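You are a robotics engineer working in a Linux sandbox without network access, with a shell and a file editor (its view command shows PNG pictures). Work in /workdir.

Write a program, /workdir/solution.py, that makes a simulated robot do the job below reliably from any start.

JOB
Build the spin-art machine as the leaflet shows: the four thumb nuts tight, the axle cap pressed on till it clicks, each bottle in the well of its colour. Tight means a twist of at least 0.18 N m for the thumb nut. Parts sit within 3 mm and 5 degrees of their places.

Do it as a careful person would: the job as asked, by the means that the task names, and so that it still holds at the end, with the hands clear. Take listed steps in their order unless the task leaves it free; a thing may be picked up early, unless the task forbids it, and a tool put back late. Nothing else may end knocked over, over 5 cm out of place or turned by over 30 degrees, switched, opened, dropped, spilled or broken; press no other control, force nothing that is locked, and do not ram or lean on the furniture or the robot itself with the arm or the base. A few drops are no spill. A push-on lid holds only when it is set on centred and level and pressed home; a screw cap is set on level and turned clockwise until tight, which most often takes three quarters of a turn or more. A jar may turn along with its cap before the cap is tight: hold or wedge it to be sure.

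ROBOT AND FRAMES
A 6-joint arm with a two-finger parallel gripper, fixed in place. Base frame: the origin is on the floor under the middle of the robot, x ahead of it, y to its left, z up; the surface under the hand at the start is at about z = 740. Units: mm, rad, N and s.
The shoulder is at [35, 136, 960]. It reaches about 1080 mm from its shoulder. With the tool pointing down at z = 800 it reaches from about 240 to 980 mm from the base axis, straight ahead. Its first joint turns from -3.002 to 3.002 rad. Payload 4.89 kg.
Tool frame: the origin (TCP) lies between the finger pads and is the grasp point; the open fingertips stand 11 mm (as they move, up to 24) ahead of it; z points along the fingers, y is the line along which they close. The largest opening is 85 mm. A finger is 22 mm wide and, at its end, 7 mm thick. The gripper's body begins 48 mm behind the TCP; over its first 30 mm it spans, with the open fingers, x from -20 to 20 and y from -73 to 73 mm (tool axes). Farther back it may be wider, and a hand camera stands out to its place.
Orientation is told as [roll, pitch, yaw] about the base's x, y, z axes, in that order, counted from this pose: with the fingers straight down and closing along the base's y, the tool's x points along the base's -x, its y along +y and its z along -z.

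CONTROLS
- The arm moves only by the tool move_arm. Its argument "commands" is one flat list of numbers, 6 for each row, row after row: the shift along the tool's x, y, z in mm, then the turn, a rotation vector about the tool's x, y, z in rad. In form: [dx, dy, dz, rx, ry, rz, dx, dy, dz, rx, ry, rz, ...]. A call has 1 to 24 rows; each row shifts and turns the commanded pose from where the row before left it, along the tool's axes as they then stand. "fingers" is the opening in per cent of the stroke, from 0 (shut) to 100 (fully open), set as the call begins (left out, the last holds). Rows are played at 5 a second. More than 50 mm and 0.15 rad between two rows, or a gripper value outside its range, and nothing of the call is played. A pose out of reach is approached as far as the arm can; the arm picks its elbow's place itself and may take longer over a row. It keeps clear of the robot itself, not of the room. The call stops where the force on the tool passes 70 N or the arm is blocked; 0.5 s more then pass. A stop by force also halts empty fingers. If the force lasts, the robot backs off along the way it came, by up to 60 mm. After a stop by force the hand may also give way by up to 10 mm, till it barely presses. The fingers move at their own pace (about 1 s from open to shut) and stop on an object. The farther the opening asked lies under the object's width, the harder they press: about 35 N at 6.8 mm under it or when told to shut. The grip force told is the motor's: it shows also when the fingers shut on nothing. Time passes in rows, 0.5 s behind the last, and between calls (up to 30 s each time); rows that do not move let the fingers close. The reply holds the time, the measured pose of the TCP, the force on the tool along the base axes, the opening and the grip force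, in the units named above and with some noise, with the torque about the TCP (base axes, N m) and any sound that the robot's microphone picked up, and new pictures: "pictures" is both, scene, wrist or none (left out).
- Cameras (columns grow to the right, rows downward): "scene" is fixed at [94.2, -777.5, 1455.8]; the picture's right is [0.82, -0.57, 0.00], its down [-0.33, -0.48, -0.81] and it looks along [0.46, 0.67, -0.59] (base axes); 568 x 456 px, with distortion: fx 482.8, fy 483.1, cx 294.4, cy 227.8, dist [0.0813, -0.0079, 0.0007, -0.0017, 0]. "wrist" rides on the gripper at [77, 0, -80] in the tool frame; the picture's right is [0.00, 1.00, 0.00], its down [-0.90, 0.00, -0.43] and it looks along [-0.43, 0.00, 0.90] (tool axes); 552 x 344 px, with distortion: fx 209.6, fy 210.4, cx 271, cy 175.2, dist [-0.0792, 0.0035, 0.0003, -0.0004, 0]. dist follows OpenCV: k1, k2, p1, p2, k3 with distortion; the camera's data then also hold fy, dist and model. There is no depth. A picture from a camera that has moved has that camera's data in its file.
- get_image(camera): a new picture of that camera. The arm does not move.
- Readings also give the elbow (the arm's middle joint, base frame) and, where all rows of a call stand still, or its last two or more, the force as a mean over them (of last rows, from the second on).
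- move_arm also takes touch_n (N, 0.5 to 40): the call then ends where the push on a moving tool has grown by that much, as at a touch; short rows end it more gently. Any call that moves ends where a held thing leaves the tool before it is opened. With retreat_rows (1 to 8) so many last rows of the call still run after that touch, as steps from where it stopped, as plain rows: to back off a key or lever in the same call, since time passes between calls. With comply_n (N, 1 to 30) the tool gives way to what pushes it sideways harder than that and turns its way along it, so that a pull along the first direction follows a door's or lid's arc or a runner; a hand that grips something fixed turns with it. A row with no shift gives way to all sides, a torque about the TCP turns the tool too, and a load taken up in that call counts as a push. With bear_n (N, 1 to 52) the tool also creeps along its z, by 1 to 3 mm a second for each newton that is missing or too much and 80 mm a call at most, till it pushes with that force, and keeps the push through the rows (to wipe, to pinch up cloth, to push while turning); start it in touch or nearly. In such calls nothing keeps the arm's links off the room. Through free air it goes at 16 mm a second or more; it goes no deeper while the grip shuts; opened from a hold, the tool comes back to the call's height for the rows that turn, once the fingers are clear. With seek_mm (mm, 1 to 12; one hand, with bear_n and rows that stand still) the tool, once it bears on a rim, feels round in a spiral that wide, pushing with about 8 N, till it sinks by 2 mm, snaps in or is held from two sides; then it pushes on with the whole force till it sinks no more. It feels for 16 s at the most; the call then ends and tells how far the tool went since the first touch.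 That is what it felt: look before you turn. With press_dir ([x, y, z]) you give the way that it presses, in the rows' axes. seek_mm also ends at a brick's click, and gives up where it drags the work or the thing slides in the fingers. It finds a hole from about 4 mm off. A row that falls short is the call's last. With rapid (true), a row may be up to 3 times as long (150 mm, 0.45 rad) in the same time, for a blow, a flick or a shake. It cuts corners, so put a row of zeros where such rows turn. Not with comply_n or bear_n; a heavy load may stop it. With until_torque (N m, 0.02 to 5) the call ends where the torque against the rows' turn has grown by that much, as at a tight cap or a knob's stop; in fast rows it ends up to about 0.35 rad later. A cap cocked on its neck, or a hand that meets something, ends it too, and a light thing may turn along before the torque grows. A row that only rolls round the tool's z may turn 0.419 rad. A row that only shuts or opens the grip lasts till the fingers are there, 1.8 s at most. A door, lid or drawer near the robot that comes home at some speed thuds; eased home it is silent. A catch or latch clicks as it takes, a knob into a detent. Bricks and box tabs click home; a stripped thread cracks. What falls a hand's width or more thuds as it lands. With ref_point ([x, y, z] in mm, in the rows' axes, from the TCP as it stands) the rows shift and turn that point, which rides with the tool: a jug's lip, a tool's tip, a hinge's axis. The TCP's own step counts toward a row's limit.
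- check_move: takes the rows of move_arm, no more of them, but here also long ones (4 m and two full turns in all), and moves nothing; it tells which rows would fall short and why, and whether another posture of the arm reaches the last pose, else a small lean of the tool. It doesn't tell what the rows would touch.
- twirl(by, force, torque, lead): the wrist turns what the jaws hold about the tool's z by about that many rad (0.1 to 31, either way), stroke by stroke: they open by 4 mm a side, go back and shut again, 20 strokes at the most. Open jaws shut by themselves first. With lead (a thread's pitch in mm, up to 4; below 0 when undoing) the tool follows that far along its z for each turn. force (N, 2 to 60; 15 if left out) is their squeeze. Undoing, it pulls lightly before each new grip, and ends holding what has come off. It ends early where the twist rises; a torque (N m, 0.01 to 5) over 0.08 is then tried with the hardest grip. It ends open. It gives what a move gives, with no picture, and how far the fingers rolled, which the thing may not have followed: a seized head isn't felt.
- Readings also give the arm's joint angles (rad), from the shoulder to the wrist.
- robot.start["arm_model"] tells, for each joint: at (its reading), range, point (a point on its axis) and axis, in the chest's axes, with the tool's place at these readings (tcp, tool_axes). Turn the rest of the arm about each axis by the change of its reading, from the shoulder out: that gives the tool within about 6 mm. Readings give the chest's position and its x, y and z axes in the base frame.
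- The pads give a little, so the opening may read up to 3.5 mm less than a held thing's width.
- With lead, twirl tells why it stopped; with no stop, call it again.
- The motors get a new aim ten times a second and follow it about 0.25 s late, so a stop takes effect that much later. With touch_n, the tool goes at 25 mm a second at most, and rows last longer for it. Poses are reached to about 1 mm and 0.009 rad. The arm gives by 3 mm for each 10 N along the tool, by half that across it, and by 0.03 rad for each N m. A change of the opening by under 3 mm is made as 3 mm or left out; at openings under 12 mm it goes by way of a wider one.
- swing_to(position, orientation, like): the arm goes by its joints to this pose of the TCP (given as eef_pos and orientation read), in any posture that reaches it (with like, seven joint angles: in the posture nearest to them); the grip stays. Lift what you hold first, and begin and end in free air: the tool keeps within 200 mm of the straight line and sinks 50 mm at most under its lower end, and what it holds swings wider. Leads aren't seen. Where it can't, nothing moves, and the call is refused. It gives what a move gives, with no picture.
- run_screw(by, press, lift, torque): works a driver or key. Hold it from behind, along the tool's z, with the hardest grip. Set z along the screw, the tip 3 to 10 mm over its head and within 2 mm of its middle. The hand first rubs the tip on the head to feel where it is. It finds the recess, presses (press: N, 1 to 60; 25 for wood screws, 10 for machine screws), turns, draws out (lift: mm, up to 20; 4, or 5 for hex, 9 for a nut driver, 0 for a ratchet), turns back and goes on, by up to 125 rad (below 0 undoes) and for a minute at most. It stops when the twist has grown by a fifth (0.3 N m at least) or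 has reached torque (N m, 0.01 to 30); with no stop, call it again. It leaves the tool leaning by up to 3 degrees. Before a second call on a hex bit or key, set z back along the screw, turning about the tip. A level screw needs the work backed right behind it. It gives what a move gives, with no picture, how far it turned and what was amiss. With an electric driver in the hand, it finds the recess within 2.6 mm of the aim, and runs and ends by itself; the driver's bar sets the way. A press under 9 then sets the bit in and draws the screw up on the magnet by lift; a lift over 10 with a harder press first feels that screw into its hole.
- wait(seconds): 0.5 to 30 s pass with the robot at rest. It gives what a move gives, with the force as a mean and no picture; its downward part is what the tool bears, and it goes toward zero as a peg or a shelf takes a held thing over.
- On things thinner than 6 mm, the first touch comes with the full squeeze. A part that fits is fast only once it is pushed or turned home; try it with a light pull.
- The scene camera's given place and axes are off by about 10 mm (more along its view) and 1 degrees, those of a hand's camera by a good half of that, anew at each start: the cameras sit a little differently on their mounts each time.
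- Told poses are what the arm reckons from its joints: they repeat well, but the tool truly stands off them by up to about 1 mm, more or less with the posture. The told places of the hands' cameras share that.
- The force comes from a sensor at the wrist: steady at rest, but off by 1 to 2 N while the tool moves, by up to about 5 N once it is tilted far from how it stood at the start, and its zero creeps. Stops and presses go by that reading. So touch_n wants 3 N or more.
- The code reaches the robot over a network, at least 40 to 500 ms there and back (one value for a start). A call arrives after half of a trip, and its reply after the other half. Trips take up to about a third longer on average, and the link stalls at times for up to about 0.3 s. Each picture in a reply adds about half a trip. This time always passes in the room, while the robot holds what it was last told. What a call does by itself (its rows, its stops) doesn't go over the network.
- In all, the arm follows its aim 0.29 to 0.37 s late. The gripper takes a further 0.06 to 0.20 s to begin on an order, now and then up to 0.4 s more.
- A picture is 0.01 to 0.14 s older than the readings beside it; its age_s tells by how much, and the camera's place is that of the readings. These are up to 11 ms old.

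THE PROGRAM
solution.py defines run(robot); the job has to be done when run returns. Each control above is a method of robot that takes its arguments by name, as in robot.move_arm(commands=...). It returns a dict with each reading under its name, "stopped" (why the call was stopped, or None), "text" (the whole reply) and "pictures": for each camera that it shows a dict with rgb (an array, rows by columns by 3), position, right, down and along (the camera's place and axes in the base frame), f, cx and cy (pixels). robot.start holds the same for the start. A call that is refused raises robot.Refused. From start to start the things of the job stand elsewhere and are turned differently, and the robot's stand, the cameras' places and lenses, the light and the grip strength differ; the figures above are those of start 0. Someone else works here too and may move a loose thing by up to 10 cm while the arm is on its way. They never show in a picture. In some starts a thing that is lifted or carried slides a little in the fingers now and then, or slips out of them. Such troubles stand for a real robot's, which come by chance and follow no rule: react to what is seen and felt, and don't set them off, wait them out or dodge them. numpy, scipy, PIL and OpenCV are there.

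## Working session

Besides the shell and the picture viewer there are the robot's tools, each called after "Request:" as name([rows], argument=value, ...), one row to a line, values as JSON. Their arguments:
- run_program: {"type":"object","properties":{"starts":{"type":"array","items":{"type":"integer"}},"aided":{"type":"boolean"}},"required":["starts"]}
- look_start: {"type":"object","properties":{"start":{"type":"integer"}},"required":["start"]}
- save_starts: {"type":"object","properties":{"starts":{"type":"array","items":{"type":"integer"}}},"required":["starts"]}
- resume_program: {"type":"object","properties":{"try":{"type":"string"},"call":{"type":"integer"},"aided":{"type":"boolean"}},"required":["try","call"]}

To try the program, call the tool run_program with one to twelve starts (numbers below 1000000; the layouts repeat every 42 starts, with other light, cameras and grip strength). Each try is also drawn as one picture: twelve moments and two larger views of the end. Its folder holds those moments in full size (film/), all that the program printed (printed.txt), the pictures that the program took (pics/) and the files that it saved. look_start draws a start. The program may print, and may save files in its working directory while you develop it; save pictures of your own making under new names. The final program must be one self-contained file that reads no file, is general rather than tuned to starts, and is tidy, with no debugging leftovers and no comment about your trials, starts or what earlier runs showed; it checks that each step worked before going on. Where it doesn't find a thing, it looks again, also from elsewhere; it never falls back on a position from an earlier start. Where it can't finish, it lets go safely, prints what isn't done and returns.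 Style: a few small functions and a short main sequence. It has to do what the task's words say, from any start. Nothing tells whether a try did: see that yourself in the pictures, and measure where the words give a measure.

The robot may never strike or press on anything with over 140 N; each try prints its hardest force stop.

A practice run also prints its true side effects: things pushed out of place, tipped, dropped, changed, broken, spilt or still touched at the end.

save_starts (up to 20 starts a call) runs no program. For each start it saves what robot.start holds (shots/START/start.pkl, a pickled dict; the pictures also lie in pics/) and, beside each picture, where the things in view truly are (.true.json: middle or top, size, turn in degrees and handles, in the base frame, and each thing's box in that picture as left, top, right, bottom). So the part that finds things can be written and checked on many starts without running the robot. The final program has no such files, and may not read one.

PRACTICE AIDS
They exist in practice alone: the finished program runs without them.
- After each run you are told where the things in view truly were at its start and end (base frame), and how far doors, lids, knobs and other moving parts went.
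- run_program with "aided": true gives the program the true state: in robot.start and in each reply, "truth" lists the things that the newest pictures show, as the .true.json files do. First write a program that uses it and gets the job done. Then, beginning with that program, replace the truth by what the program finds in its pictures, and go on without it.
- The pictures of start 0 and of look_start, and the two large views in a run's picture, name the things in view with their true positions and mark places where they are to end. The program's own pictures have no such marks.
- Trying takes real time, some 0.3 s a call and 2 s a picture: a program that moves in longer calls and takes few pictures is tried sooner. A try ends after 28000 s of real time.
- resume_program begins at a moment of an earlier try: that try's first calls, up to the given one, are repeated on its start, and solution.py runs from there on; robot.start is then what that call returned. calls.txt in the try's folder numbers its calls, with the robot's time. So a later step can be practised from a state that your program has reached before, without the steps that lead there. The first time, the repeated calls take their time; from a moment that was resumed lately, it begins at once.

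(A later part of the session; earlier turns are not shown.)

```bash
cd /workdir && cat src/p4*.py src/p5*.py
```

```text
# ---------------------------------------------------------------- the arm

SHOULDER = np.array([60.0, 0.0, 960.0])
CRUISE = TABLE + 215
STILL = [0] * 6
# What it costs to come within so many mm of a thing, and to ask for what the arm cannot do.
MARGINS = {0: 1000, 2: 100, 4: 20, 6: 5, 9: 1, 13: .2}
BARRED = 1e6
# The underside of the wrist's housings and of the forearm, from the forearm's end.
BOWL = np.vstack([ring(40 * np.sin(angle), AROUND[::4] + angle, -40 * np.cos(angle)) for angle in (.2, .6, 1, 1.5)])
FOREARM = np.vstack([BOWL + middle for end in ((0, 134, -12), (-230, 7, 57)) for middle in np.linspace((0, -12, 0), end, 12)])


def hand(x, y, z, yaw=0.0, lean=0.0, roll=0.0):
    """A pose of the tool; it points down, or with a lean toward its yaw."""
    return tool_pose({'eef_pos': (x, y, z), 'orientation': (roll, -lean, yaw)})


def raised(pose, rise):
    return frame(z=rise) @ pose


def posture(pose):
    """For a pose of the tool: the first joint's angle, the forearm's end and the last joint's angle."""
    wrist = carry(pose, (0, 0, -242)) - SHOULDER
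    swing = np.arctan2(wrist[1], wrist[0]) - np.arcsin(134 / max(np.hypot(*wrist[:2]), 134))
    side = np.array([-np.sin(swing), np.cos(swing), 0])
    outward = np.cross(pose[:3, 2], side)
    outward /= np.linalg.norm(outward)
    forearm = SHOULDER + wrist - 134 * side - 100 * outward
    return swing, forearm, np.arctan2(outward @ pose[:3, 1], -outward @ pose[:3, 0])


def stretch(pose):
    """The distance from the shoulder to the forearm's end; 817 with a straight elbow."""
    return np.linalg.norm(posture(pose)[1] - SHOULDER)


def within_reach(pose, most=808):
    return 185 < stretch(pose) < most and abs(posture(pose)[2]) < 2.93


def drawn_in(pose, most=806):
    """The pose, shifted toward the robot as far as the arm's reach asks."""
    while stretch(pose) > most:
        swing = posture(pose)[0]
        pose = frame(-2 * np.cos(swing), -2 * np.sin(swing)) @ pose
    return pose


def stance(pose):
    """The arguments of hand() for a pose, with the yaw counted on from the arm's own direction."""
    roll, pitch, yaw = Rotation.from_matrix(pose[:3, :3] * (-1, 1, -1)).as_euler('xyz')
    swing = posture(pose)[0]
    return np.r_[pose[:3, 3], swing + wrap(yaw - swing), -pitch, roll]


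@lru_cache
def hand_points(width):
    """Points of the gripper's body with the camera, and of the fingers."""
    boxes = [((35, -24, -115), (108, 24, -68)), ((-55, -14, -120), (-38, 14, -80))]
    body = np.vstack([*(box_points(box, 11) for box in boxes), *(ring(40, AROUND[::2], z) for z in range(-300, -77, 12))])
    return body, np.vstack([box_points(box, 4 if box[1][2] > -5 else 9) for box in finger_boxes(width)])


class Room:
    """Rates poses of the hand by how near it comes to the things in a height map."""

    def __init__(self, heights):
        self.heights = heights
        self.levels = np.stack([cv2.dilate(heights, disc(margin)) + margin for margin in MARGINS], -1)

    @staticmethod
    def points(pose, width):
        """Points of the forearm, of the gripper's body and of the fingers."""
        swing, forearm, _ = posture(pose)
        return carry(frame(*forearm, swing), FOREARM), *(carry(pose, points) for points in hand_points(round(width)))

    def cost(self, pose, width):
        """The forearm must keep clear, since the wrist does not feel what it touches."""
        forearm, body, fingers = self.points(pose, width)
        points = np.vstack([forearm, body, fingers])
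        touching = self.levels[cells(points)] > points[:, 2:]
        barred = (touching[:len(forearm), 3].any() or forearm[:, 2].min() < TABLE + 20 or body[:, 2].min() < TABLE + 4
                  or not within_reach(pose))
        return np.sqrt(touching.sum(0)) @ list(MARGINS.values()) + .1 * abs(posture(pose)[2]) + BARRED * barred

    def least_height(self, pose, width, load):
        """The height of the TCP at which the arm and its load just pass over all things."""
        points = np.vstack([*self.points(pose, width), carry(pose, load)])
        below = np.maximum(self.levels[(*cells(points), -1)] - max(MARGINS), TABLE)
        return pose[2, 3] + (below - points[:, 2]).max()

    def corner(self, start, end, radius):
        """The corner of the two-legged level way that leads over the fewest things."""
        coarse = cv2.dilate(self.heights, np.ones((5, 5)))[2::5, 2::5]
        need = np.maximum(cv2.dilate(coarse, disc(radius / 5)), cv2.dilate(coarse, disc(130 / 5)) - 100)
        corners = np.vstack([(start + end) / 2, cell_points(0)[::12, ::12, :2].reshape(-1, 2)])
        along = np.linspace(0, 1, 40)[:, None, None]
        ways = np.concatenate([start + (corners - start) * along, corners + (end - corners) * along])
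        out = np.linalg.norm(ways - SHOULDER[:2], axis=2)
        astray = (out < min(380, *out[[0, -1], 0])) | (out > max(860, *out[[0, -1], 0]))
        rows, columns = cells(ways)
        toll = 1 + np.maximum(need[rows // 5, columns // 5] - TABLE, 0) / 25 + 50 * astray
        return corners[(toll[1:] * np.linalg.norm(np.diff(ways, axis=0), axis=2)).sum(0).argmin()]

    def way(self, start, end, width, load, clearance):
        """Poses from start to end that keep the hand and its load (points in the tool's frame) over all things.
        The hand turns all along, or on that part of the way where it has room."""
        first, last, most = stance(start), stance(end), max(806, stretch(start), stretch(end))
        radius = np.hypot(*(load @ start[:3, :3].T)[:, :2].T).max(initial=25) + 25
        corners = np.array([first[:2], self.corner(first[:2], last[:2], radius), last[:2]])
        reached = np.r_[0, np.linalg.norm(np.diff(corners, axis=0), axis=1).cumsum()]
        along, options = np.linspace(0, reached[-1], 60), []
        for turning in ((0, 59), (0, 30), (30, 59), (20, 40)):
            stances = first + np.interp(range(60), turning, (0, 1))[:, None] * (last - first)
            stances[:, :2] = np.transpose([np.interp(along, reached, values) for values in corners.T])
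            poses = [drawn_in(hand(*values), most) for values in stances]
            need = np.array([self.least_height(pose, width, load) for pose in poses])
            strain = sum(abs(posture(pose)[2]) > 3 for pose in poses)
            options.append((np.maximum(need - CRUISE, 0).sum() + 100 * strain, poses, need))
        _, poses, need = min(options, key=lambda option: option[0])
        need = np.minimum(need + clearance, CRUISE)
        need[[0, -1]] = np.maximum(need[[0, -1]], (first[2], last[2]))
        heights = (need - 1.5 * np.maximum(np.abs(along - along[:, None]) - 15, 0)).max(1)
        return [drawn_in(raised(pose, z - pose[2, 3]), most + 4) for pose, z in zip(poses, heights)] + [end]


class Trouble(Exception):
    """Something went wrong."""


class Arm:
    def __init__(self, robot):
        self.robot, self.trim, self.sounds = robot, np.zeros(6), ''
        self.note(robot.start)

    def note(self, reply):
        self.reply, self.pose, self.width = reply, tool_pose(reply), reply['width']
        self.sounds += reply['text'].partition('heard:')[2].partition('\n')[0]

    def play(self, rows, opening=None, **options):
        """Plays rows of move_arm. Tells what stopped them, if anything."""
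        if opening is not None:
            options['fingers'] = float(np.clip(opening / .85, 0, 100))
        for first in range(0, len(rows), 24):
            commands = [float(value) for row in rows[first:first + 24] for value in row]
            self.note(self.robot.move_arm(commands=commands, **options))
            if self.reply['stopped']:
                break
        return self.reply['stopped']

    def rows(self, goals, step, turn=.13):
        """Rows that lead through the poses in straight lines, by so many mm and rad a row."""
        stances = np.array([stance(pose) for pose in (self.pose, *goals)])
        changes = np.abs(np.diff(stances, axis=0))
        efforts = np.maximum(np.linalg.norm(changes[:, :3], axis=1) / step, changes[:, 3:].sum(1) / turn)
        reached = np.r_[0, efforts.cumsum()]
        along = np.linspace(0, reached[-1], int(reached[-1]) + 2)
        poses = [hand(*values) for values in zip(*(np.interp(along, reached, values) for values in stances.T))]
        shifts = [np.linalg.inv(here) @ there for here, there in zip(poses, poses[1:])]
        return [[*shift[:3, 3], *Rotation.from_matrix(shift[:3, :3]).as_rotvec()] for shift in shifts]

    def move(self, *goals, step=40, **options):
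        return self.play(self.rows(goals, step), **options)

    def go(self, *goals, **options):
        """A move that nothing should stop."""
        stopped = self.move(*goals, **options)
        if stopped:
            raise Trouble(stopped)

    def can_reach(self, pose):
        """Whether the arm can come down to a pose from above."""
        above = [stance(raised(low, max(TABLE + 160 - low[2, 3], 0))) for low in (self.pose, pose)]
        way = [drawn_in(hand(*values), 795) for values in np.linspace(*above, 20)]
        commands = np.ravel(self.rows([*way, pose], 120, .6)).tolist()
        return 'every row is in reach' in self.robot.check_move(commands=commands)['text']

    def roll_to(self, angle, step, **options):
        """Sets the fingers, then turns the last joint to an angle, by so many rad a row."""
        by = angle - self.reply['joint angles'][-1]
        count = int(abs(by) / step) + 1
        return self.play([STILL] + [[0, 0, 0, 0, 0, by / count]] * count, **options)

    def grip(self, opening):
        self.play([STILL] * 2, opening)

    def look(self):
        self.play([STILL], pictures='wrist')
        return View(self.reply, self.trim)


def look_around(arm, board):
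    """Pictures of the whole table."""
    views = []
    arm.go(drawn_in(raised(arm.pose, max(1020 - arm.pose[2, 3], 0))), opening=85)
    for dx, dy in ((-200, 0), (-200, 300), (50, 330), (50, 0), (50, -330), (-200, -300)):
        arm.go(drawn_in(hand(board[0, 3] + dx, board[1, 3] + dy, 1020)))
        views.append(arm.look())
    return views


# ---------------------------------------------------------------- finding, taking and moving parts

GAP = 10
LEANS = np.radians([-66, 35])
NO_LOAD = np.zeros((0, 3))


def fingertips(width):
    reach, tip = width / 2 + 7.5, finger_length(width)
    return box_points(((-11, -reach, tip), (11, reach, tip)), 999)


def opening_for(grip):
    return grip.width + GAP + 25 * abs(np.sin(grip.roll))


def grip_pose(part, grip):
    """The tool's pose for a grip, with the fingertips no lower than the part's foot."""
    height = grip.tip + 8 * max(np.cos(grip.pitch), 0) + 11 * abs(np.sin(grip.pitch))
    pose = part.pose @ hand(grip.x, grip.y, height, grip.turn, grip.pitch, grip.roll)
    pose = pose @ frame(z=8 - finger_length(grip.width))
    tips = carry(pose, fingertips(opening_for(grip) if grip.roll else grip.width))
    return raised(pose, max(part.outside()[:, 2].min() + 1.5 - tips[:, 2].min(), 0))


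def hover_pose(pose):
    return raised(pose, max(TABLE + 118 - pose[2, 3], 55))


def can_stand(pitch):
    """Whether the hand can lean far enough to stand up a part that it holds at this pitch."""
    return LEANS[0] - .2 < pitch < LEANS[1] + .2


def best_seat(room, part, seat, held, width):
    """The cost and the pose of the tool that puts a held part on its seat with the most room."""
    poses = [seat @ frame(turn=turn) @ np.linalg.inv(held) for turn in np.arange(0, 6.2, part.kind.period or PI / 6)]
    return min(((room.cost(pose, width), pose) for pose in poses), key=lambda option: option[0])


class Handler:
    """Works on one part at a time. held: its pose in the tool's frame, while the hand has it."""

    def __init__(self, arm, bench):
        self.arm, self.bench = arm, bench
        self.part, self.held, self.failed = None, None, []

    def room(self):
        return Room(self.bench.heights(without=self.part))

    def travel(self, goal, opening=None):
        """Goes to a pose: an empty hand well above all things, a held part low and slowly."""
        arm = self.arm
        if self.held is None:
            room = Room(np.maximum(self.bench.heights(), TABLE + 35))
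            arm.go(*room.way(arm.pose, goal, max(arm.width, opening or 0), NO_LOAD, 60), step=45, opening=opening)
        else:
            arm.go(*self.room().way(arm.pose, goal, arm.width, carry(self.held, self.part.shell), 15), step=26)

    def look(self):
        view = self.arm.look()
        self.bench.refresh(view, without=self.part)
        return view

    def inspect(self):
        """Looks at the machine from above, and notes where it now stands."""
        for dx, z, yaw in ((30, 935, 0), (0, 980, 1.2), (0, 980, -1.2)):
            self.travel(hand(self.bench.board[0, 3] + dx, self.bench.board[1, 3], z, yaw), opening=85)
            if self.bench.track(self.look()):
                return

    def circle(self, spot, rise):
        """Three pictures of a spot, from different sides that have a free view of it."""
        room, options, views = self.room(), [], []
        turns = np.linspace(-2.1, 2.1, 15) * (-1 if posture(self.arm.pose)[2] > 0 else 1)
        for yaw in posture(hand(*spot))[0] + turns:
            pose = hand(*spot, yaw) @ frame(25, 0, -rise)
            while room.cost(drawn_in(pose), 85) % BARRED > 1 and pose[2, 3] < CRUISE + 60:
                pose = raised(pose, 10)
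            line = np.linspace(spot, carry(drawn_in(pose), CAMERA), 100)[8:]
            options.append(((room.heights[cells(line)] > line[:, 2]).sum(), drawn_in(pose)))
        least = sorted(hidden for hidden, _ in options)[4]
        poses = [pose for hidden, pose in options if hidden <= least]
        for pose in (poses[0], poses[len(poses) // 2], poses[-1]):
            self.travel(pose, opening=85)
            views.append(self.look())
        return views

    def suspects(self, floors):
        """Spots where a lost part may be: where it was last known, then what looks like it on the whole table."""
        part, tried = self.part, []
        if part.pose is not NOWHERE:
            yield np.r_[part.middle()[:2], self.bench.table + 40]
        views = look_around(self.arm, self.bench.board)
        poses = guesses(part.kind, views, floors, partial(self.bench.may_hold, part, 0, np.inf))[:300]
        for pose in sorted(poses, key=lambda pose: -lock(views, part.kind.tubes, pose, 3.6)[1]):
            if len(tried) < 4 and all(apart(pose, other) > 80 for other in tried):
                tried.append(pose)
                yield carry(pose, part.shell.mean(0))

    def find(self, seat):
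        """Searches for the part, which may lie anywhere and any way up."""
        part, bench = self.part, self.bench
        floors = np.r_[[bench.table] * 6, bench.table + 4, bench.board[2, 3] + np.array([0, 0, 12, 36, 36]), seat[2, 3]]
        for spot in self.suspects(floors):
            for rise in (120, 75, 75):
                views, allowed = self.circle(spot, rise), partial(bench.may_hold, part, spot, rise + 20)
                pose = examine(part.kind, views, [seat, *guesses(part.kind, views, floors, allowed)], allowed)
                if pose is None:
                    SAY('EXAMINE', spot, rise, 'nothing')
                    break
                SAY('EXAMINE', spot, rise, pose[:3, 3], 'tilt', round(np.degrees(tilt(pose)), 1), 'foot', round(carry(pose, part.shell)[:, 2].min(), 1), round(lock(views, part.kind.tubes, pose, 0)[1], 2))
                before, spot = spot, carry(pose, part.shell.mean(0))
                if rise < 100 and np.linalg.norm(spot - before) < 30:
                    if part.name in REVERSIBLE and tilt(pose) > 2:
                        pose = pose @ frame(z=part.kind.tubes[0].top, turn=(PI, 0, 0))
                    part.pose, part.views = pose, views
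                    return
        raise Trouble(f'the {part.name} is not to be found')

    def grip_options(self, part, room, grips):
        """The best of the grips that the arm can take, each after its cost."""
        options = []
        for grip in grips:
            pose = grip_pose(part, grip)
            lean, roll = stance(pose)[4:]
            if LEANS[0] < lean < LEANS[1] and abs(roll) < .4 + abs(grip.roll) and within_reach(hover_pose(pose)):
                repeats = sum(apart(pose, other) < 12 and np.abs(pose - other)[:3, :3].max() < .3 for other in self.failed)
                options.append((room.cost(pose, opening_for(grip)) + 10 * abs(grip.pitch) + 30 * abs(roll)
                                + 150 * abs(grip.roll) + 400 * (not can_stand(grip.pitch)) + 600 * repeats, grip))
        return sorted(option for option in options if option[0] < BARRED)

    def hardness(self, part):
        """The cost of taking a part from straight above."""
        options = self.grip_options(part, Room(self.bench.heights(without=part)), part.kind.grips)
        return options[0][0] if options and part.pose is not NOWHERE else BARRED

    def plan_grip(self, seat):
        """A grip for mounting the part if there is room for one, else one for moving it."""
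        part, room = self.part, self.room()

        def with_seat(option):
            held = np.linalg.inv(grip_pose(part, option[1])) @ part.pose
            return option[0] + .2 * best_seat(room, part, seat, held, opening_for(option[1]))[0]

        options = self.grip_options(part, room, part.kind.grips) if part.upright() else []
        if options and options[0][0] < 500:
            SAY('plan', part.name, part.pose[:2, 3], 'cost', round(options[0][0], 1))
            return min(options[:16], key=with_seat)[1]
        pitches = [pitch for pitch in np.radians(range(-180, 180, 5)) if abs(abs(pitch) - tilt(part.pose)) < -LEANS[0]]
        rolls = np.unique(np.linspace(-1, 1, 9) * part.kind.sway * part.upright())
        grips = [grip._replace(pitch=pitch, roll=roll)
                 for grip in part.kind.grips + part.kind.spare for pitch in pitches for roll in rolls]
        for cost, grip in self.grip_options(part, room, grips)[:40]:
            if self.arm.can_reach(grip_pose(part, grip)):
                SAY('plan lean', part.name, part.pose[:2, 3], 'cost', round(cost, 1), np.array(grip), np.degrees(stance(grip_pose(part, grip))[3:]))
                return grip
        raise Trouble(f'the {part.name} is out of reach')

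    def approach(self, seat):
        """Brings the open hand over the part, and looks whether it is still there. Gives the grip."""
        part = self.part
        for _ in range(4):
            grip = self.plan_grip(seat)
            planned = grip_pose(part, grip)
            cost = self.room().cost(planned, opening_for(grip))
            self.travel(hover_pose(planned), opening=opening_for(grip) + 1.5)
            if len(part.views) > 1:
                return grip
            view = self.look()
            pose = self.bench.sighting(part, view, 190)
            if pose is None:
                raise Trouble(f'the {part.name} is not where it was')
            part.pose, part.views = pose, [view]
            grip = min((like._replace(pitch=grip.pitch, roll=grip.roll)
                        for like in part.kind.grips + part.kind.spare if like.width == grip.width),
                       key=lambda like: np.abs((grip_pose(part, like) - planned) * (100, 100, 100, 1)).sum())
            pose = grip_pose(part, grip)
            if apart(pose, planned) < 8 and self.room().cost(pose, opening_for(grip)) < 2 * cost + 500:
                return grip
        raise Trouble(f'the {part.name} does not stay put')

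    def pick(self, seat):
        """Takes the part. Tells whether the hand holds it as it must for mounting."""
        arm, part = self.arm, self.part
        grip = self.approach(seat)
        pose, upright = grip_pose(part, grip), part.upright()
        self.failed.append(pose)
        over = part.outside()[:, 2].max() + 8 - carry(pose, fingertips(opening_for(grip)))[:, 2].min()
        arm.go(hover_pose(pose), raised(pose, over), step=25)
        if arm.move(pose, step=4, touch_n=5) and arm.pose[2, 3] > pose[2, 3] + 3:
            raise Trouble('something is in the way of the fingers')
        close, old = arm.look(), part.pose
        if upright:
            part.pose = fit([*part.views, close], part.kind.tubes, part.pose, (1, 1, 1.5, 0, 0, .03))[0]
            part.pose = best_turn([close], part.kind, part.pose)
        support = lock([close], part.kind.tubes, part.pose, 2.4)[1]
        SAY('close', (part.pose - old)[:3, 3], 'tool', (np.linalg.inv(arm.pose) @ part.pose)[:3, 3], 'turn', round(np.degrees(wrap(heading(part.pose) - heading(old))), 2), round(support, 2))
        if support < .18:
            raise Trouble(f'the {part.name} is not between the fingers')
        held = np.linalg.inv(grip_pose(part, grip._replace(roll=0)) if grip.roll else arm.pose) @ part.pose
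        arm.grip(grip.width - 10)
        if abs(arm.width - grip.width) > 3.5 or arm.width < 1.5:
            raise Trouble(f'the {part.name} is not in the fingers')
        self.held, part.views = held, []
        self.failed.pop()
        return upright and grip in part.kind.grips

    def let_go(self, gap=7):
        self.arm.grip(max(self.arm.width + 1.5 + gap, 13))
        self.held = None
        self.arm.go(raised(self.arm.pose, 30), step=10)

    def free_poses(self, room, lean, want):
        """Poses of the tool, at this lean, that put the held part on bare table; want is the room wished for."""
        arm = self.arm
        space = cv2.distanceTransform(np.uint8((room.heights == 0) & self.bench.top), cv2.DIST_L2, 5) * CELL
        load = carry(self.held, self.part.shell)
        spots = cell_points(self.bench.table)[::8, ::8].reshape(-1, 3)
        out = np.hypot(*(spots - SHOULDER)[:, :2].T)
        spare = space[cells(spots)] - np.ptp(self.part.shell[:, 1]) / 2
        rating = np.linalg.norm(spots - carry(arm.pose, load.mean(0)), axis=1) - 8 * np.minimum(spare, want)
        fine = (out > 400) & (out < 850) & (spare > 20)
        for spot in spots[fine][rating[fine].argsort()][:1000]:
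            yaw = stance(arm.pose)[3] + posture(hand(*spot))[0] - posture(arm.pose)[0]
            for turn in sorted(np.arange(-3, 3.1, .5), key=abs):
                pose = hand(0, 0, 0, yaw + turn, lean)
                lowest = carry(pose, np.vstack([load, fingertips(arm.width)]))[:, 2].min()
                pose[:3, 3] = spot - (*carry(pose, load.mean(0))[:2], lowest)
                if space[cells(carry(pose, load))].min() > 12 and room.cost(pose, arm.width + GAP) < 5:
                    yield pose

    def set_aside(self, seat):
        """Puts the held part down on a free spot: upright if the hand can lean that far, else on its side."""
        arm, part, room = self.arm, self.part, self.room()
        pitch = np.arctan2(-self.held[0, 2], -self.held[2, 2])
        upright = can_stand(pitch)
        lean = np.clip(pitch if upright else pitch - np.sign(pitch) * PI / 2, *LEANS)
        for pose in self.free_poses(room, lean, 45 if upright else 110):
            part.pose = pose @ self.held
            if upright:
                part.pose = frame(*part.pose[:2, 3], self.bench.table, heading(part.pose))
            handy = not upright or any(cost < 20 for cost, _ in self.grip_options(part, room, part.kind.grips))
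            if handy and arm.can_reach(pose):
                break
        else:
            raise Trouble('there is no free spot on the table')
        SAY('aside', (pose @ self.held)[:3, 3], 'pitch', round(np.degrees(pitch)), np.degrees(stance(pose)[3:]), 'tilt', round(np.degrees(tilt(pose @ self.held))))
        self.travel(raised(pose, 15))
        arm.move(raised(pose, -20), step=1.5, touch_n=3)
        SAY('down at', round((arm.pose - pose)[2, 3], 1))
        self.let_go(GAP)
        if not upright:
            self.find(seat)
```

Request:
run_program(starts=[20,21,22,23,24,25,26,27,28,29])

```text
start 20: the program ran to its end; ended at 1050 s after 479 calls; force stops 0; side effects: none; picture: runs/017_start20/film.png
truly, at the start (base frame, mm): spindle gear middle [819.0, -162.0, 769.0], turned -88.0 degrees; double gear middle [465.0, -176.0, 755.0], turned 169.0 degrees; crank gear middle [622.0, -44.0, 765.0], turned -76.0 degrees; spacer middle [991.0, 450.0, 756.0], turned 95.0 degrees; spacer middle [570.0, 218.0, 756.0], turned 13.0 degrees; spacer middle [843.0, 115.0, 756.0], turned -62.0 degrees; spacer middle [845.0, 206.0, 756.0], turned -53.0 degrees; gear cover middle [652.0, 468.0, 750.0], turned -177.0 degrees; splash guard middle [803.0, -42.0, 760.0], turned -91.0 degrees; turntable middle [923.0, -197.0, 750.0], turned 140.0 degrees; round canvas middle [942.0, 546.0, 748.0], turned -177.0 degrees; crank middle [914.0, -81.0, 760.0], turned -73.0 degrees; dropper bottle middle [543.0, 645.0, 780.0], turned 72.0 degrees; dropper bottle middle [668.0, 622.0, 780.0], turned -155.0 degrees; thumb nut middle [493.0, 210.0, 746.0], turned -130.0 degrees; thumb nut middle [567.0, 118.0, 746.0], turned 120.0 degrees
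truly, at the end (base frame, mm): double gear middle [707.0, 193.0, 783.0], turned -91.0 degrees; crank gear middle [705.0, 130.0, 803.0], turned -151.0 degrees; spacer middle [646.0, 315.0, 784.0], turned 85.0 degrees; spacer middle [768.0, 66.0, 784.0], turned -53.0 degrees; spacer middle [642.0, 68.0, 784.0], turned -135.0 degrees; gear cover middle [706.0, 191.0, 810.0], turned -91.0 degrees; splash guard middle [708.0, 251.0, 824.0], turned -178.0 degrees; turntable middle [708.0, 251.0, 828.0], turned -154.0 degrees; round canvas middle [709.0, 251.0, 834.0], turned -178.0 degrees; crank middle [705.0, 114.0, 835.0], turned -91.0 degrees; dropper bottle middle [646.0, 171.0, 844.0], turned 47.0 degrees; dropper bottle middle [766.0, 170.0, 844.0], turned 143.0 degrees; thumb nut middle [772.0, 312.0, 810.0], turned -73.0 degrees; thumb nut middle [767.0, 66.0, 810.0], turned 26.0 degrees; thumb nut middle [641.0, 69.0, 810.0], turned -159.0 degrees; thumb nut middle [646.0, 315.0, 810.0], turned 143.0 degrees

start 21: the program ran to its end; ended at 1149 s after 531 calls; force stops 0; side effects: none; picture: runs/017_start21/film.png
truly, at the start (base frame, mm): spindle gear middle [863.0, -209.0, 769.0], turned 109.0 degrees; double gear middle [712.0, -182.0, 755.0], turned -88.0 degrees; crank gear middle [616.0, -20.0, 765.0], turned -92.0 degrees; spacer middle [967.0, 536.0, 756.0], turned 116.0 degrees; spacer middle [904.0, 457.0, 756.0], turned 30.0 degrees; spacer middle [853.0, 339.0, 756.0], turned -90.0 degrees; spacer middle [523.0, 242.0, 756.0], turned -123.0 degrees; gear cover middle [728.0, 470.0, 750.0], turned 0.0 degrees; splash guard middle [814.0, -43.0, 760.0], turned -91.0 degrees; turntable middle [499.0, -178.0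, 750.0], turned -68.0 degrees; round canvas middle [608.0, 736.0, 748.0], turned 76.0 degrees; crank middle [855.0, 80.0, 760.0], turned -78.0 degrees; dropper bottle middle [548.0, 554.0, 780.0], turned -8.0 degrees; dropper bottle middle [810.0, 634.0, 780.0], turned -39.0 degrees; thumb nut middle [463.0, 38.0, 746.0], turned -84.0 degrees; thumb nut middle [844.0, 274.0, 746.0], turned -36.0 degrees
truly, at the end (base frame, mm): double gear middle [705.0, 191.0, 783.0], turned -91.0 degrees; crank gear middle [705.0, 127.0, 803.0], turned 30.0 degrees; spacer middle [768.0, 312.0, 784.0], turned 59.0 degrees; spacer middle [642.0, 66.0, 784.0], turned 4.0 degrees; spacer middle [768.0, 66.0, 784.0], turned 157.0 degrees; gear cover middle [705.0, 188.0, 810.0], turned -90.0 degrees; splash guard middle [704.0, 248.0, 824.0], turned -119.0 degrees; turntable middle [706.0, 248.0, 828.0], turned 30.0 degrees; round canvas middle [705.0, 248.0, 834.0], turned 137.0 degrees; crank middle [705.0, 112.0, 835.0], turned -90.0 degrees; dropper bottle middle [645.0, 168.0, 844.0], turned -157.0 degrees; dropper bottle middle [765.0, 167.0, 844.0], turned 78.0 degrees; thumb nut middle [642.0, 66.0, 810.0], turned -150.0 degrees; thumb nut middle [768.0, 66.0, 810.0], turned -68.0 degrees; thumb nut middle [642.0, 312.0, 810.0], turned -147.0 degrees; thumb nut middle [768.0, 312.0, 810.0], turned 104.0 degrees
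canvas: the canvas has shifted in the fingers

start 22: the program ran to its end; ended at 1327 s after 515 calls; force stops 0; side effects: none; picture: runs/017_start22/film.png
truly, at the start (base frame, mm): spindle gear middle [547.0, -43.0, 769.0], turned -78.0 degrees; double gear middle [700.0, -337.0, 755.0], turned 142.0 degrees; crank gear middle [522.0, -291.0, 765.0], turned 124.0 degrees; spacer middle [896.0, 78.0, 756.0], turned -118.0 degrees; spacer middle [898.0, 282.0, 756.0], turned 93.0 degrees; spacer middle [902.0, 174.0, 756.0], turned -91.0 degrees; spacer middle [885.0, 356.0, 756.0], turned -47.0 degrees; gear cover middle [636.0, 331.0, 750.0], turned 2.0 degrees; splash guard middle [838.0, -189.0, 760.0], turned -86.0 degrees; turntable middle [856.0, -393.0, 750.0], turned 178.0 degrees; round canvas middle [902.0, 507.0, 748.0], turned -128.0 degrees; crank middle [1037.0, -163.0, 760.0], turned -75.0 degrees; dropper bottle middle [659.0, 508.0, 780.0], turned 151.0 degrees; dropper bottle middle [833.0, 576.0, 780.0], turned -177.0 degrees; thumb nut middle [487.0, -74.0, 746.0], turned 8.0 degrees; thumb nut middle [732.0, -147.0, 746.0], turned 46.0 degrees
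truly, at the end (base frame, mm): double gear middle [759.0, 43.0, 783.0], turned -89.0 degrees; crank gear middle [759.0, -20.0, 803.0], turned 90.0 degrees; spacer middle [822.0, -82.0, 784.0], turned 161.0 degrees; spacer middle [696.0, -82.0, 784.0], turned -19.0 degrees; spacer middle [696.0, 163.0, 784.0], turned -24.0 degrees; gear cover middle [759.0, 41.0, 810.0], turned -90.0 degrees; splash guard middle [758.0, 102.0, 824.0], turned 29.0 degrees; turntable middle [759.0, 101.0, 828.0], turned 90.0 degrees; round canvas middle [759.0, 101.0, 834.0], turned -155.0 degrees; crank middle [759.0, -35.0, 835.0], turned -90.0 degrees; dropper bottle middle [700.0, 20.0, 844.0], turned -177.0 degrees; dropper bottle middle [818.0, 21.0, 844.0], turned 127.0 degrees; thumb nut middle [696.0, -82.0, 810.0], turned -20.0 degrees; thumb nut middle [822.0, -82.0, 810.0], turned 47.0 degrees; thumb nut middle [821.0, 164.0, 810.0], turned -80.0 degrees; thumb nut middle [695.0, 164.0, 810.0], turned 58.0 degrees
splash guard: stopped in row 5: the held thing left the tool; the commanded pose is now the measured one

start 23: the program ran to its end; ended at 1244 s after 467 calls; force stops 0; side effects: none; picture: runs/017_start23/film.png
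truly, at the start (base frame, mm): spindle gear middle [432.0, -16.0, 769.0], turned -38.0 degrees; double gear middle [745.0, -413.0, 755.0], turned 81.0 degrees; crank gear middle [616.0, -187.0, 765.0], turned -91.0 degrees; spacer middle [590.0, 230.0, 756.0], turned -119.0 degrees; spacer middle [900.0, 451.0, 756.0], turned -31.0 degrees; spacer middle [554.0, 104.0, 756.0], turned -120.0 degrees; spacer middle [823.0, 49.0, 756.0], turned 110.0 degrees; gear cover middle [723.0, 346.0, 750.0], turned -3.0 degrees; splash guard middle [785.0, -186.0, 760.0], turned 88.0 degrees; turntable middle [482.0, -299.0, 750.0], turned -153.0 degrees; round canvas middle [736.0, 534.0, 748.0], turned 111.0 degrees; crank middle [875.0, -323.0, 760.0], turned 113.0 degrees; dropper bottle middle [538.0, 216.0, 780.0], turned -168.0 degrees; dropper bottle middle [701.0, 464.0, 780.0], turned -95.0 degrees; thumb nut middle [583.0, 36.0, 746.0], turned 156.0 degrees; thumb nut middle [722.0, 227.0, 746.0], turned -114.0 degrees
truly, at the end (base frame, mm): double gear middle [704.0, 41.0, 783.0], turned 90.0 degrees; crank gear middle [704.0, -22.0, 803.0], turned -149.0 degrees; spacer middle [641.0, 161.0, 784.0], turned 134.0 degrees; spacer middle [642.0, -85.0, 784.0], turned -167.0 degrees; spacer middle [767.0, -84.0, 784.0], turned 31.0 degrees; gear cover middle [704.0, 39.0, 810.0], turned -90.0 degrees; splash guard middle [705.0, 99.0, 824.0], turned -150.0 degrees; turntable middle [704.0, 98.0, 828.0], turned 37.0 degrees; round canvas middle [704.0, 99.0, 834.0], turned 50.0 degrees; crank middle [704.0, -38.0, 835.0], turned -89.0 degrees; dropper bottle middle [645.0, 19.0, 844.0], turned -108.0 degrees; dropper bottle middle [764.0, 18.0, 844.0], turned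 -156.0 degrees; thumb nut middle [767.0, -85.0, 810.0], turned 80.0 degrees; thumb nut middle [641.0, 161.0, 810.0], turned 117.0 degrees; thumb nut middle [767.0, 161.0, 810.0], turned -91.0 degrees; thumb nut middle [641.0, -85.0, 810.0], turned 133.0 degrees

start 24: the program ran to its end; ended at 1133 s after 491 calls; force stops 0; side effects: none; picture: runs/017_start24/film.png
truly, at the start (base frame, mm): spindle gear middle [560.0, -350.0, 769.0], turned 48.0 degrees; double gear middle [571.0, -251.0, 755.0], turned 99.0 degrees; crank gear middle [699.0, -118.0, 765.0], turned -89.0 degrees; spacer middle [876.0, 485.0, 756.0], turned 179.0 degrees; spacer middle [882.0, 230.0, 756.0], turned -67.0 degrees; spacer middle [644.0, 233.0, 756.0], turned 22.0 degrees; spacer middle [885.0, -8.0, 756.0], turned -143.0 degrees; gear cover middle [767.0, 349.0, 750.0], turned 1.0 degrees; splash guard middle [724.0, -300.0, 760.0], turned -179.0 degrees; turntable middle [923.0, -329.0, 750.0], turned -65.0 degrees; round canvas middle [796.0, 636.0, 748.0], turned -7.0 degrees; crank middle [890.0, 106.0, 760.0], turned -74.0 degrees; dropper bottle middle [467.0, 343.0, 780.0], turned 28.0 degrees; dropper bottle middle [566.0, 529.0, 780.0], turned 148.0 degrees; thumb nut middle [542.0, 333.0, 746.0], turned 132.0 degrees; thumb nut middle [491.0, 153.0, 746.0], turned 85.0 degrees
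truly, at the end (base frame, mm): double gear middle [751.0, 95.0, 783.0], turned -90.0 degrees; crank gear middle [751.0, 32.0, 803.0], turned 150.0 degrees; spacer middle [813.0, 215.0, 784.0], turned 107.0 degrees; spacer middle [689.0, -31.0, 784.0], turned 136.0 degrees; spacer middle [687.0, 215.0, 784.0], turned 126.0 degrees; spacer middle [814.0, -30.0, 784.0], turned -129.0 degrees; gear cover middle [750.0, 92.0, 810.0], turned -89.0 degrees; splash guard middle [748.0, 153.0, 824.0], turned -149.0 degrees; turntable middle [750.0, 152.0, 828.0], turned -154.0 degrees; round canvas middle [749.0, 152.0, 834.0], turned -62.0 degrees; crank middle [751.0, 16.0, 835.0], turned -90.0 degrees; dropper bottle middle [690.0, 72.0, 844.0], turned 29.0 degrees; dropper bottle middle [810.0, 73.0, 844.0], turned 55.0 degrees; thumb nut middle [686.0, 215.0, 810.0], turned 90.0 degrees; thumb nut middle [812.0, 216.0, 810.0], turned 116.0 degrees; thumb nut middle [814.0, -30.0, 810.0], turned 28.0 degrees

start 25: the program ran to its end; ended at 1160 s after 525 calls; force stops 0; side effects: none; picture: runs/017_start25/film.png
truly, at the start (base frame, mm): spindle gear middle [778.0, -294.0, 769.0], turned 114.0 degrees; double gear middle [592.0, -176.0, 755.0], turned -127.0 degrees; crank gear middle [634.0, -24.0, 765.0], turned -94.0 degrees; spacer middle [841.0, 352.0, 756.0], turned -54.0 degrees; spacer middle [593.0, 136.0, 756.0], turned -57.0 degrees; spacer middle [940.0, 491.0, 756.0], turned 69.0 degrees; spacer middle [577.0, 242.0, 756.0], turned -81.0 degrees; gear cover middle [728.0, 470.0, 750.0], turned 0.0 degrees; splash guard middle [796.0, -67.0, 760.0], turned -74.0 degrees; turntable middle [964.0, -123.0, 750.0],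 turned 143.0 degrees; round canvas middle [926.0, 570.0, 748.0], turned -135.0 degrees; crank middle [841.0, 112.0, 760.0], turned -77.0 degrees; dropper bottle middle [558.0, 290.0, 780.0], turned 143.0 degrees; dropper bottle middle [576.0, 352.0, 780.0], turned 169.0 degrees; thumb nut middle [857.0, 236.0, 746.0], turned -162.0 degrees; thumb nut middle [452.0, 76.0, 746.0], turned 1.0 degrees
truly, at the end (base frame, mm): double gear middle [707.0, 193.0, 783.0], turned -90.0 degrees; crank gear middle [707.0, 130.0, 803.0], turned -150.0 degrees; spacer middle [644.0, 67.0, 784.0], turned -17.0 degrees; spacer middle [770.0, 68.0, 784.0], turned -76.0 degrees; spacer middle [770.0, 313.0, 784.0], turned 136.0 degrees; spacer middle [644.0, 314.0, 784.0], turned 19.0 degrees; gear cover middle [707.0, 191.0, 810.0], turned -90.0 degrees; splash guard middle [707.0, 251.0, 824.0], turned 81.0 degrees; turntable middle [707.0, 251.0, 828.0], turned 153.0 degrees; round canvas middle [708.0, 250.0, 834.0], turned -104.0 degrees; crank middle [707.0, 114.0, 835.0], turned -90.0 degrees; dropper bottle middle [647.0, 170.0, 844.0], turned 174.0 degrees; dropper bottle middle [766.0, 170.0, 844.0], turned 139.0 degrees; thumb nut middle [770.0, 67.0, 810.0], turned -176.0 degrees; thumb nut middle [644.0, 67.0, 810.0], turned 14.0 degrees; thumb nut middle [770.0, 313.0, 810.0], turned -172.0 degrees
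thumb nut: the thumb nut is not between the fingers
thumb nut: stopped in row 5: the held thing left the tool; the commanded pose is now the measured one

start 26: the program ran to its end; ended at 1277 s after 491 calls; force stops 0; side effects: none; picture: runs/017_start26/film.png
truly, at the start (base frame, mm): spindle gear middle [553.0, -30.0, 769.0], turned 79.0 degrees; double gear middle [524.0, -317.0, 755.0], turned 134.0 degrees; crank gear middle [630.0, -156.0, 765.0], turned 88.0 degrees; spacer middle [524.0, 310.0, 756.0], turned 56.0 degrees; spacer middle [878.0, 141.0, 756.0], turned -102.0 degrees; spacer middle [759.0, 263.0, 756.0], turned 117.0 degrees; spacer middle [583.0, 219.0, 756.0], turned -54.0 degrees; gear cover middle [772.0, 399.0, 750.0], turned 0.0 degrees; splash guard middle [851.0, -190.0, 760.0], turned -89.0 degrees; turntable middle [789.0, -356.0, 750.0], turned -70.0 degrees; round canvas middle [991.0, 473.0, 748.0], turned -17.0 degrees; crank middle [881.0, -37.0, 760.0], turned -98.0 degrees; dropper bottle middle [465.0, 294.0, 780.0], turned 145.0 degrees; dropper bottle middle [835.0, 585.0, 780.0], turned -126.0 degrees; thumb nut middle [512.0, 180.0, 746.0], turned -24.0 degrees; thumb nut middle [636.0, -27.0, 746.0], turned -46.0 degrees
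truly, at the end (base frame, mm): double gear middle [756.0, 92.0, 783.0], turned 90.0 degrees; crank gear middle [756.0, 29.0, 803.0], turned -150.0 degrees; spacer middle [820.0, -34.0, 784.0], turned -63.0 degrees; spacer middle [693.0, 213.0, 784.0], turned 32.0 degrees; spacer middle [693.0, -33.0, 784.0], turned -166.0 degrees; gear cover middle [756.0, 89.0, 810.0], turned -90.0 degrees; splash guard middle [755.0, 148.0, 824.0], turned 6.0 degrees; turntable middle [756.0, 150.0, 828.0], turned 28.0 degrees; round canvas middle [757.0, 150.0, 834.0], turned 17.0 degrees; crank middle [756.0, 13.0, 835.0], turned -90.0 degrees; dropper bottle middle [696.0, 68.0, 844.0], turned 25.0 degrees; dropper bottle middle [815.0, 69.0, 844.0], turned 173.0 degrees; thumb nut middle [693.0, 213.0, 810.0], turned -26.0 degrees; thumb nut middle [693.0, -33.0, 810.0], turned -116.0 degrees; thumb nut middle [819.0, 213.0, 810.0], turned 9.0 degrees; thumb nut middle [819.0, -33.0, 810.0], turned 37.0 degrees

start 27: the program ran to its end; ended at 1318 s after 305 calls; force stops 0; side effects: none; picture: runs/017_start27/film.png
truly, at the start (base frame, mm): spindle gear middle [474.0, 32.0, 769.0], turned 157.0 degrees; double gear middle [747.0, -249.0, 755.0], turned -158.0 degrees; crank gear middle [505.0, -185.0, 765.0], turned -177.0 degrees; spacer middle [850.0, 553.0, 756.0], turned 144.0 degrees; spacer middle [849.0, 204.0, 756.0], turned 39.0 degrees; spacer middle [730.0, 310.0, 756.0], turned -34.0 degrees; spacer middle [676.0, -52.0, 756.0], turned 53.0 degrees; gear cover middle [728.0, 420.0, 750.0], turned 0.0 degrees; splash guard middle [823.0, -95.0, 760.0], turned -90.0 degrees; turntable middle [967.0, -233.0, 750.0], turned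 173.0 degrees; round canvas middle [972.0, 427.0, 748.0], turned -119.0 degrees; crank middle [840.0, 35.0, 760.0], turned 132.0 degrees; dropper bottle middle [625.0, 622.0, 780.0], turned 121.0 degrees; dropper bottle middle [785.0, 629.0, 780.0], turned -133.0 degrees; thumb nut middle [532.0, 320.0, 746.0], turned -79.0 degrees; thumb nut middle [479.0, 134.0, 746.0], turned -115.0 degrees
truly, at the end (base frame, mm): spindle gear middle [708.0, 201.0, 797.0], turned -90.0 degrees; double gear middle [708.0, 142.0, 783.0], turned -90.0 degrees; crank gear middle [505.0, -185.0, 765.0], turned -177.0 degrees; spacer middle [850.0, 553.0, 756.0], turned 144.0 degrees; spacer middle [849.0, 204.0, 756.0], turned 39.0 degrees; spacer middle [730.0, 310.0, 756.0], turned -34.0 degrees; spacer middle [676.0, -52.0, 756.0], turned 53.0 degrees; gear cover middle [728.0, 420.0, 750.0], turned 0.0 degrees; splash guard middle [823.0, -95.0, 760.0], turned -90.0 degrees; turntable middle [967.0, -233.0, 750.0], turned 173.0 degrees; round canvas middle [972.0, 427.0, 748.0], turned -119.0 degrees; crank middle [840.0, 35.0, 760.0], turned 132.0 degrees; dropper bottle middle [625.0, 622.0, 780.0], turned 121.0 degrees; dropper bottle middle [785.0, 629.0, 780.0], turned -133.0 degrees; thumb nut middle [532.0, 320.0, 746.0], turned -79.0 degrees; thumb nut middle [479.0, 134.0, 746.0], turned -115.0 degrees
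crank gear: the crank gear is not to be found
crank gear: the crank gear is not to be found
crank gear: the crank gear is not to be found
crank gear: the crank gear is not to be found
crank gear: the crank gear is not to be found
crank gear: the crank gear is not to be found
crank gear: the crank gear is not to be found
crank gear: the crank gear is not to be found

start 28: the program ran to its end; ended at 1396 s after 526 calls; force stops 0; side effects: none; picture: runs/017_start28/film.png
truly, at the start (base frame, mm): spindle gear middle [822.0, -269.0, 769.0], turned -84.0 degrees; double gear middle [676.0, -221.0, 755.0], turned -65.0 degrees; crank gear middle [477.0, -105.0, 765.0], turned -157.0 degrees; spacer middle [831.0, 114.0, 756.0], turned 1.0 degrees; spacer middle [842.0, -27.0, 756.0], turned 164.0 degrees; spacer middle [789.0, 275.0, 756.0], turned -105.0 degrees; spacer middle [827.0, 204.0, 756.0], turned 141.0 degrees; gear cover middle [751.0, 414.0, 750.0], turned 5.0 degrees; splash guard middle [823.0, -145.0, 760.0], turned -90.0 degrees; turntable middle [849.0, -367.0, 750.0], turned -9.0 degrees; round canvas middle [675.0, 615.0, 748.0], turned 152.0 degrees; crank middle [831.0, 36.0, 760.0], turned -80.0 degrees; dropper bottle middle [458.0, 434.0, 780.0], turned 13.0 degrees; dropper bottle middle [538.0, 588.0, 780.0], turned -36.0 degrees; thumb nut middle [567.0, 128.0, 746.0], turned -170.0 degrees; thumb nut middle [523.0, 303.0, 746.0], turned 143.0 degrees
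truly, at the end (base frame, mm): double gear middle [700.0, 88.0, 783.0], turned -93.0 degrees; crank gear middle [697.0, 25.0, 803.0], turned 146.0 degrees; spacer middle [631.0, -34.0, 784.0], turned -86.0 degrees; spacer middle [756.0, -40.0, 784.0], turned 179.0 degrees; spacer middle [643.0, 212.0, 784.0], turned -37.0 degrees; gear cover middle [699.0, 87.0, 810.0], turned -93.0 degrees; splash guard middle [704.0, 147.0, 824.0], turned -34.0 degrees; turntable middle [702.0, 146.0, 828.0], turned 150.0 degrees; round canvas middle [702.0, 146.0, 834.0], turned 27.0 degrees; crank middle [696.0, 10.0, 835.0], turned -94.0 degrees; dropper bottle middle [639.0, 70.0, 844.0], turned 10.0 degrees; dropper bottle middle [759.0, 63.0, 844.0], turned -159.0 degrees; thumb nut middle [644.0, 212.0, 810.0], turned -178.0 degrees; thumb nut middle [769.0, 205.0, 810.0], turned 109.0 degrees; thumb nut middle [757.0, -40.0, 810.0], turned -179.0 degrees; thumb nut middle [631.0, -34.0, 810.0], turned -135.0 degrees
spindle gear: stopped in row 5: the held thing left the tool; the commanded pose is now the measured one
spindle gear: stopped in row 11: the held thing left the tool; the commanded pose is now the measured one
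spindle gear: the spindle gear has shifted in the fingers

start 29: the program ran to its end; ended at 1040 s after 479 calls; force stops 0; side effects: none; picture: runs/017_start29/film.png
truly, at the start (base frame, mm): spindle gear middle [628.0, -291.0, 769.0], turned 119.0 degrees; double gear middle [602.0, -400.0, 755.0], turned -57.0 degrees; crank gear middle [492.0, -152.0, 765.0], turned -97.0 degrees; spacer middle [536.0, 471.0, 756.0], turned -55.0 degrees; spacer middle [776.0, 125.0, 756.0], turned 110.0 degrees; spacer middle [902.0, 288.0, 756.0], turned 3.0 degrees; spacer middle [801.0, 178.0, 756.0], turned -172.0 degrees; gear cover middle [678.0, 320.0, 750.0], turned 0.0 degrees; splash guard middle [769.0, -193.0, 760.0], turned -89.0 degrees; turntable middle [932.0, -299.0, 750.0], turned -31.0 degrees; round canvas middle [450.0, 452.0, 748.0], turned 95.0 degrees; crank middle [791.0, 12.0, 760.0], turned 54.0 degrees; dropper bottle middle [788.0, 484.0, 780.0], turned 90.0 degrees; dropper bottle middle [682.0, 435.0, 780.0], turned -158.0 degrees; thumb nut middle [472.0, 188.0, 746.0], turned 118.0 degrees; thumb nut middle [445.0, 84.0, 746.0], turned -49.0 degrees
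truly, at the end (base frame, mm): double gear middle [658.0, 43.0, 783.0], turned -93.0 degrees; crank gear middle [657.0, -20.0, 803.0], turned 29.0 degrees; spacer middle [592.0, -81.0, 784.0], turned -168.0 degrees; spacer middle [719.0, -84.0, 784.0], turned 116.0 degrees; spacer middle [597.0, 165.0, 784.0], turned 73.0 degrees; gear cover middle [658.0, 40.0, 810.0], turned -91.0 degrees; splash guard middle [659.0, 101.0, 824.0], turned -179.0 degrees; turntable middle [660.0, 101.0, 828.0], turned 153.0 degrees; round canvas middle [660.0, 101.0, 834.0], turned 124.0 degrees; crank middle [656.0, -35.0, 835.0], turned -91.0 degrees; dropper bottle middle [597.0, 21.0, 844.0], turned 120.0 degrees; dropper bottle middle [717.0, 20.0, 844.0], turned 140.0 degrees; thumb nut middle [597.0, 165.0, 810.0], turned 132.0 degrees; thumb nut middle [723.0, 163.0, 810.0], turned 3.0 degrees; thumb nut middle [593.0, -81.0, 810.0], turned -111.0 degrees; thumb nut middle [719.0, -83.0, 810.0], turned 151.0 degrees
```

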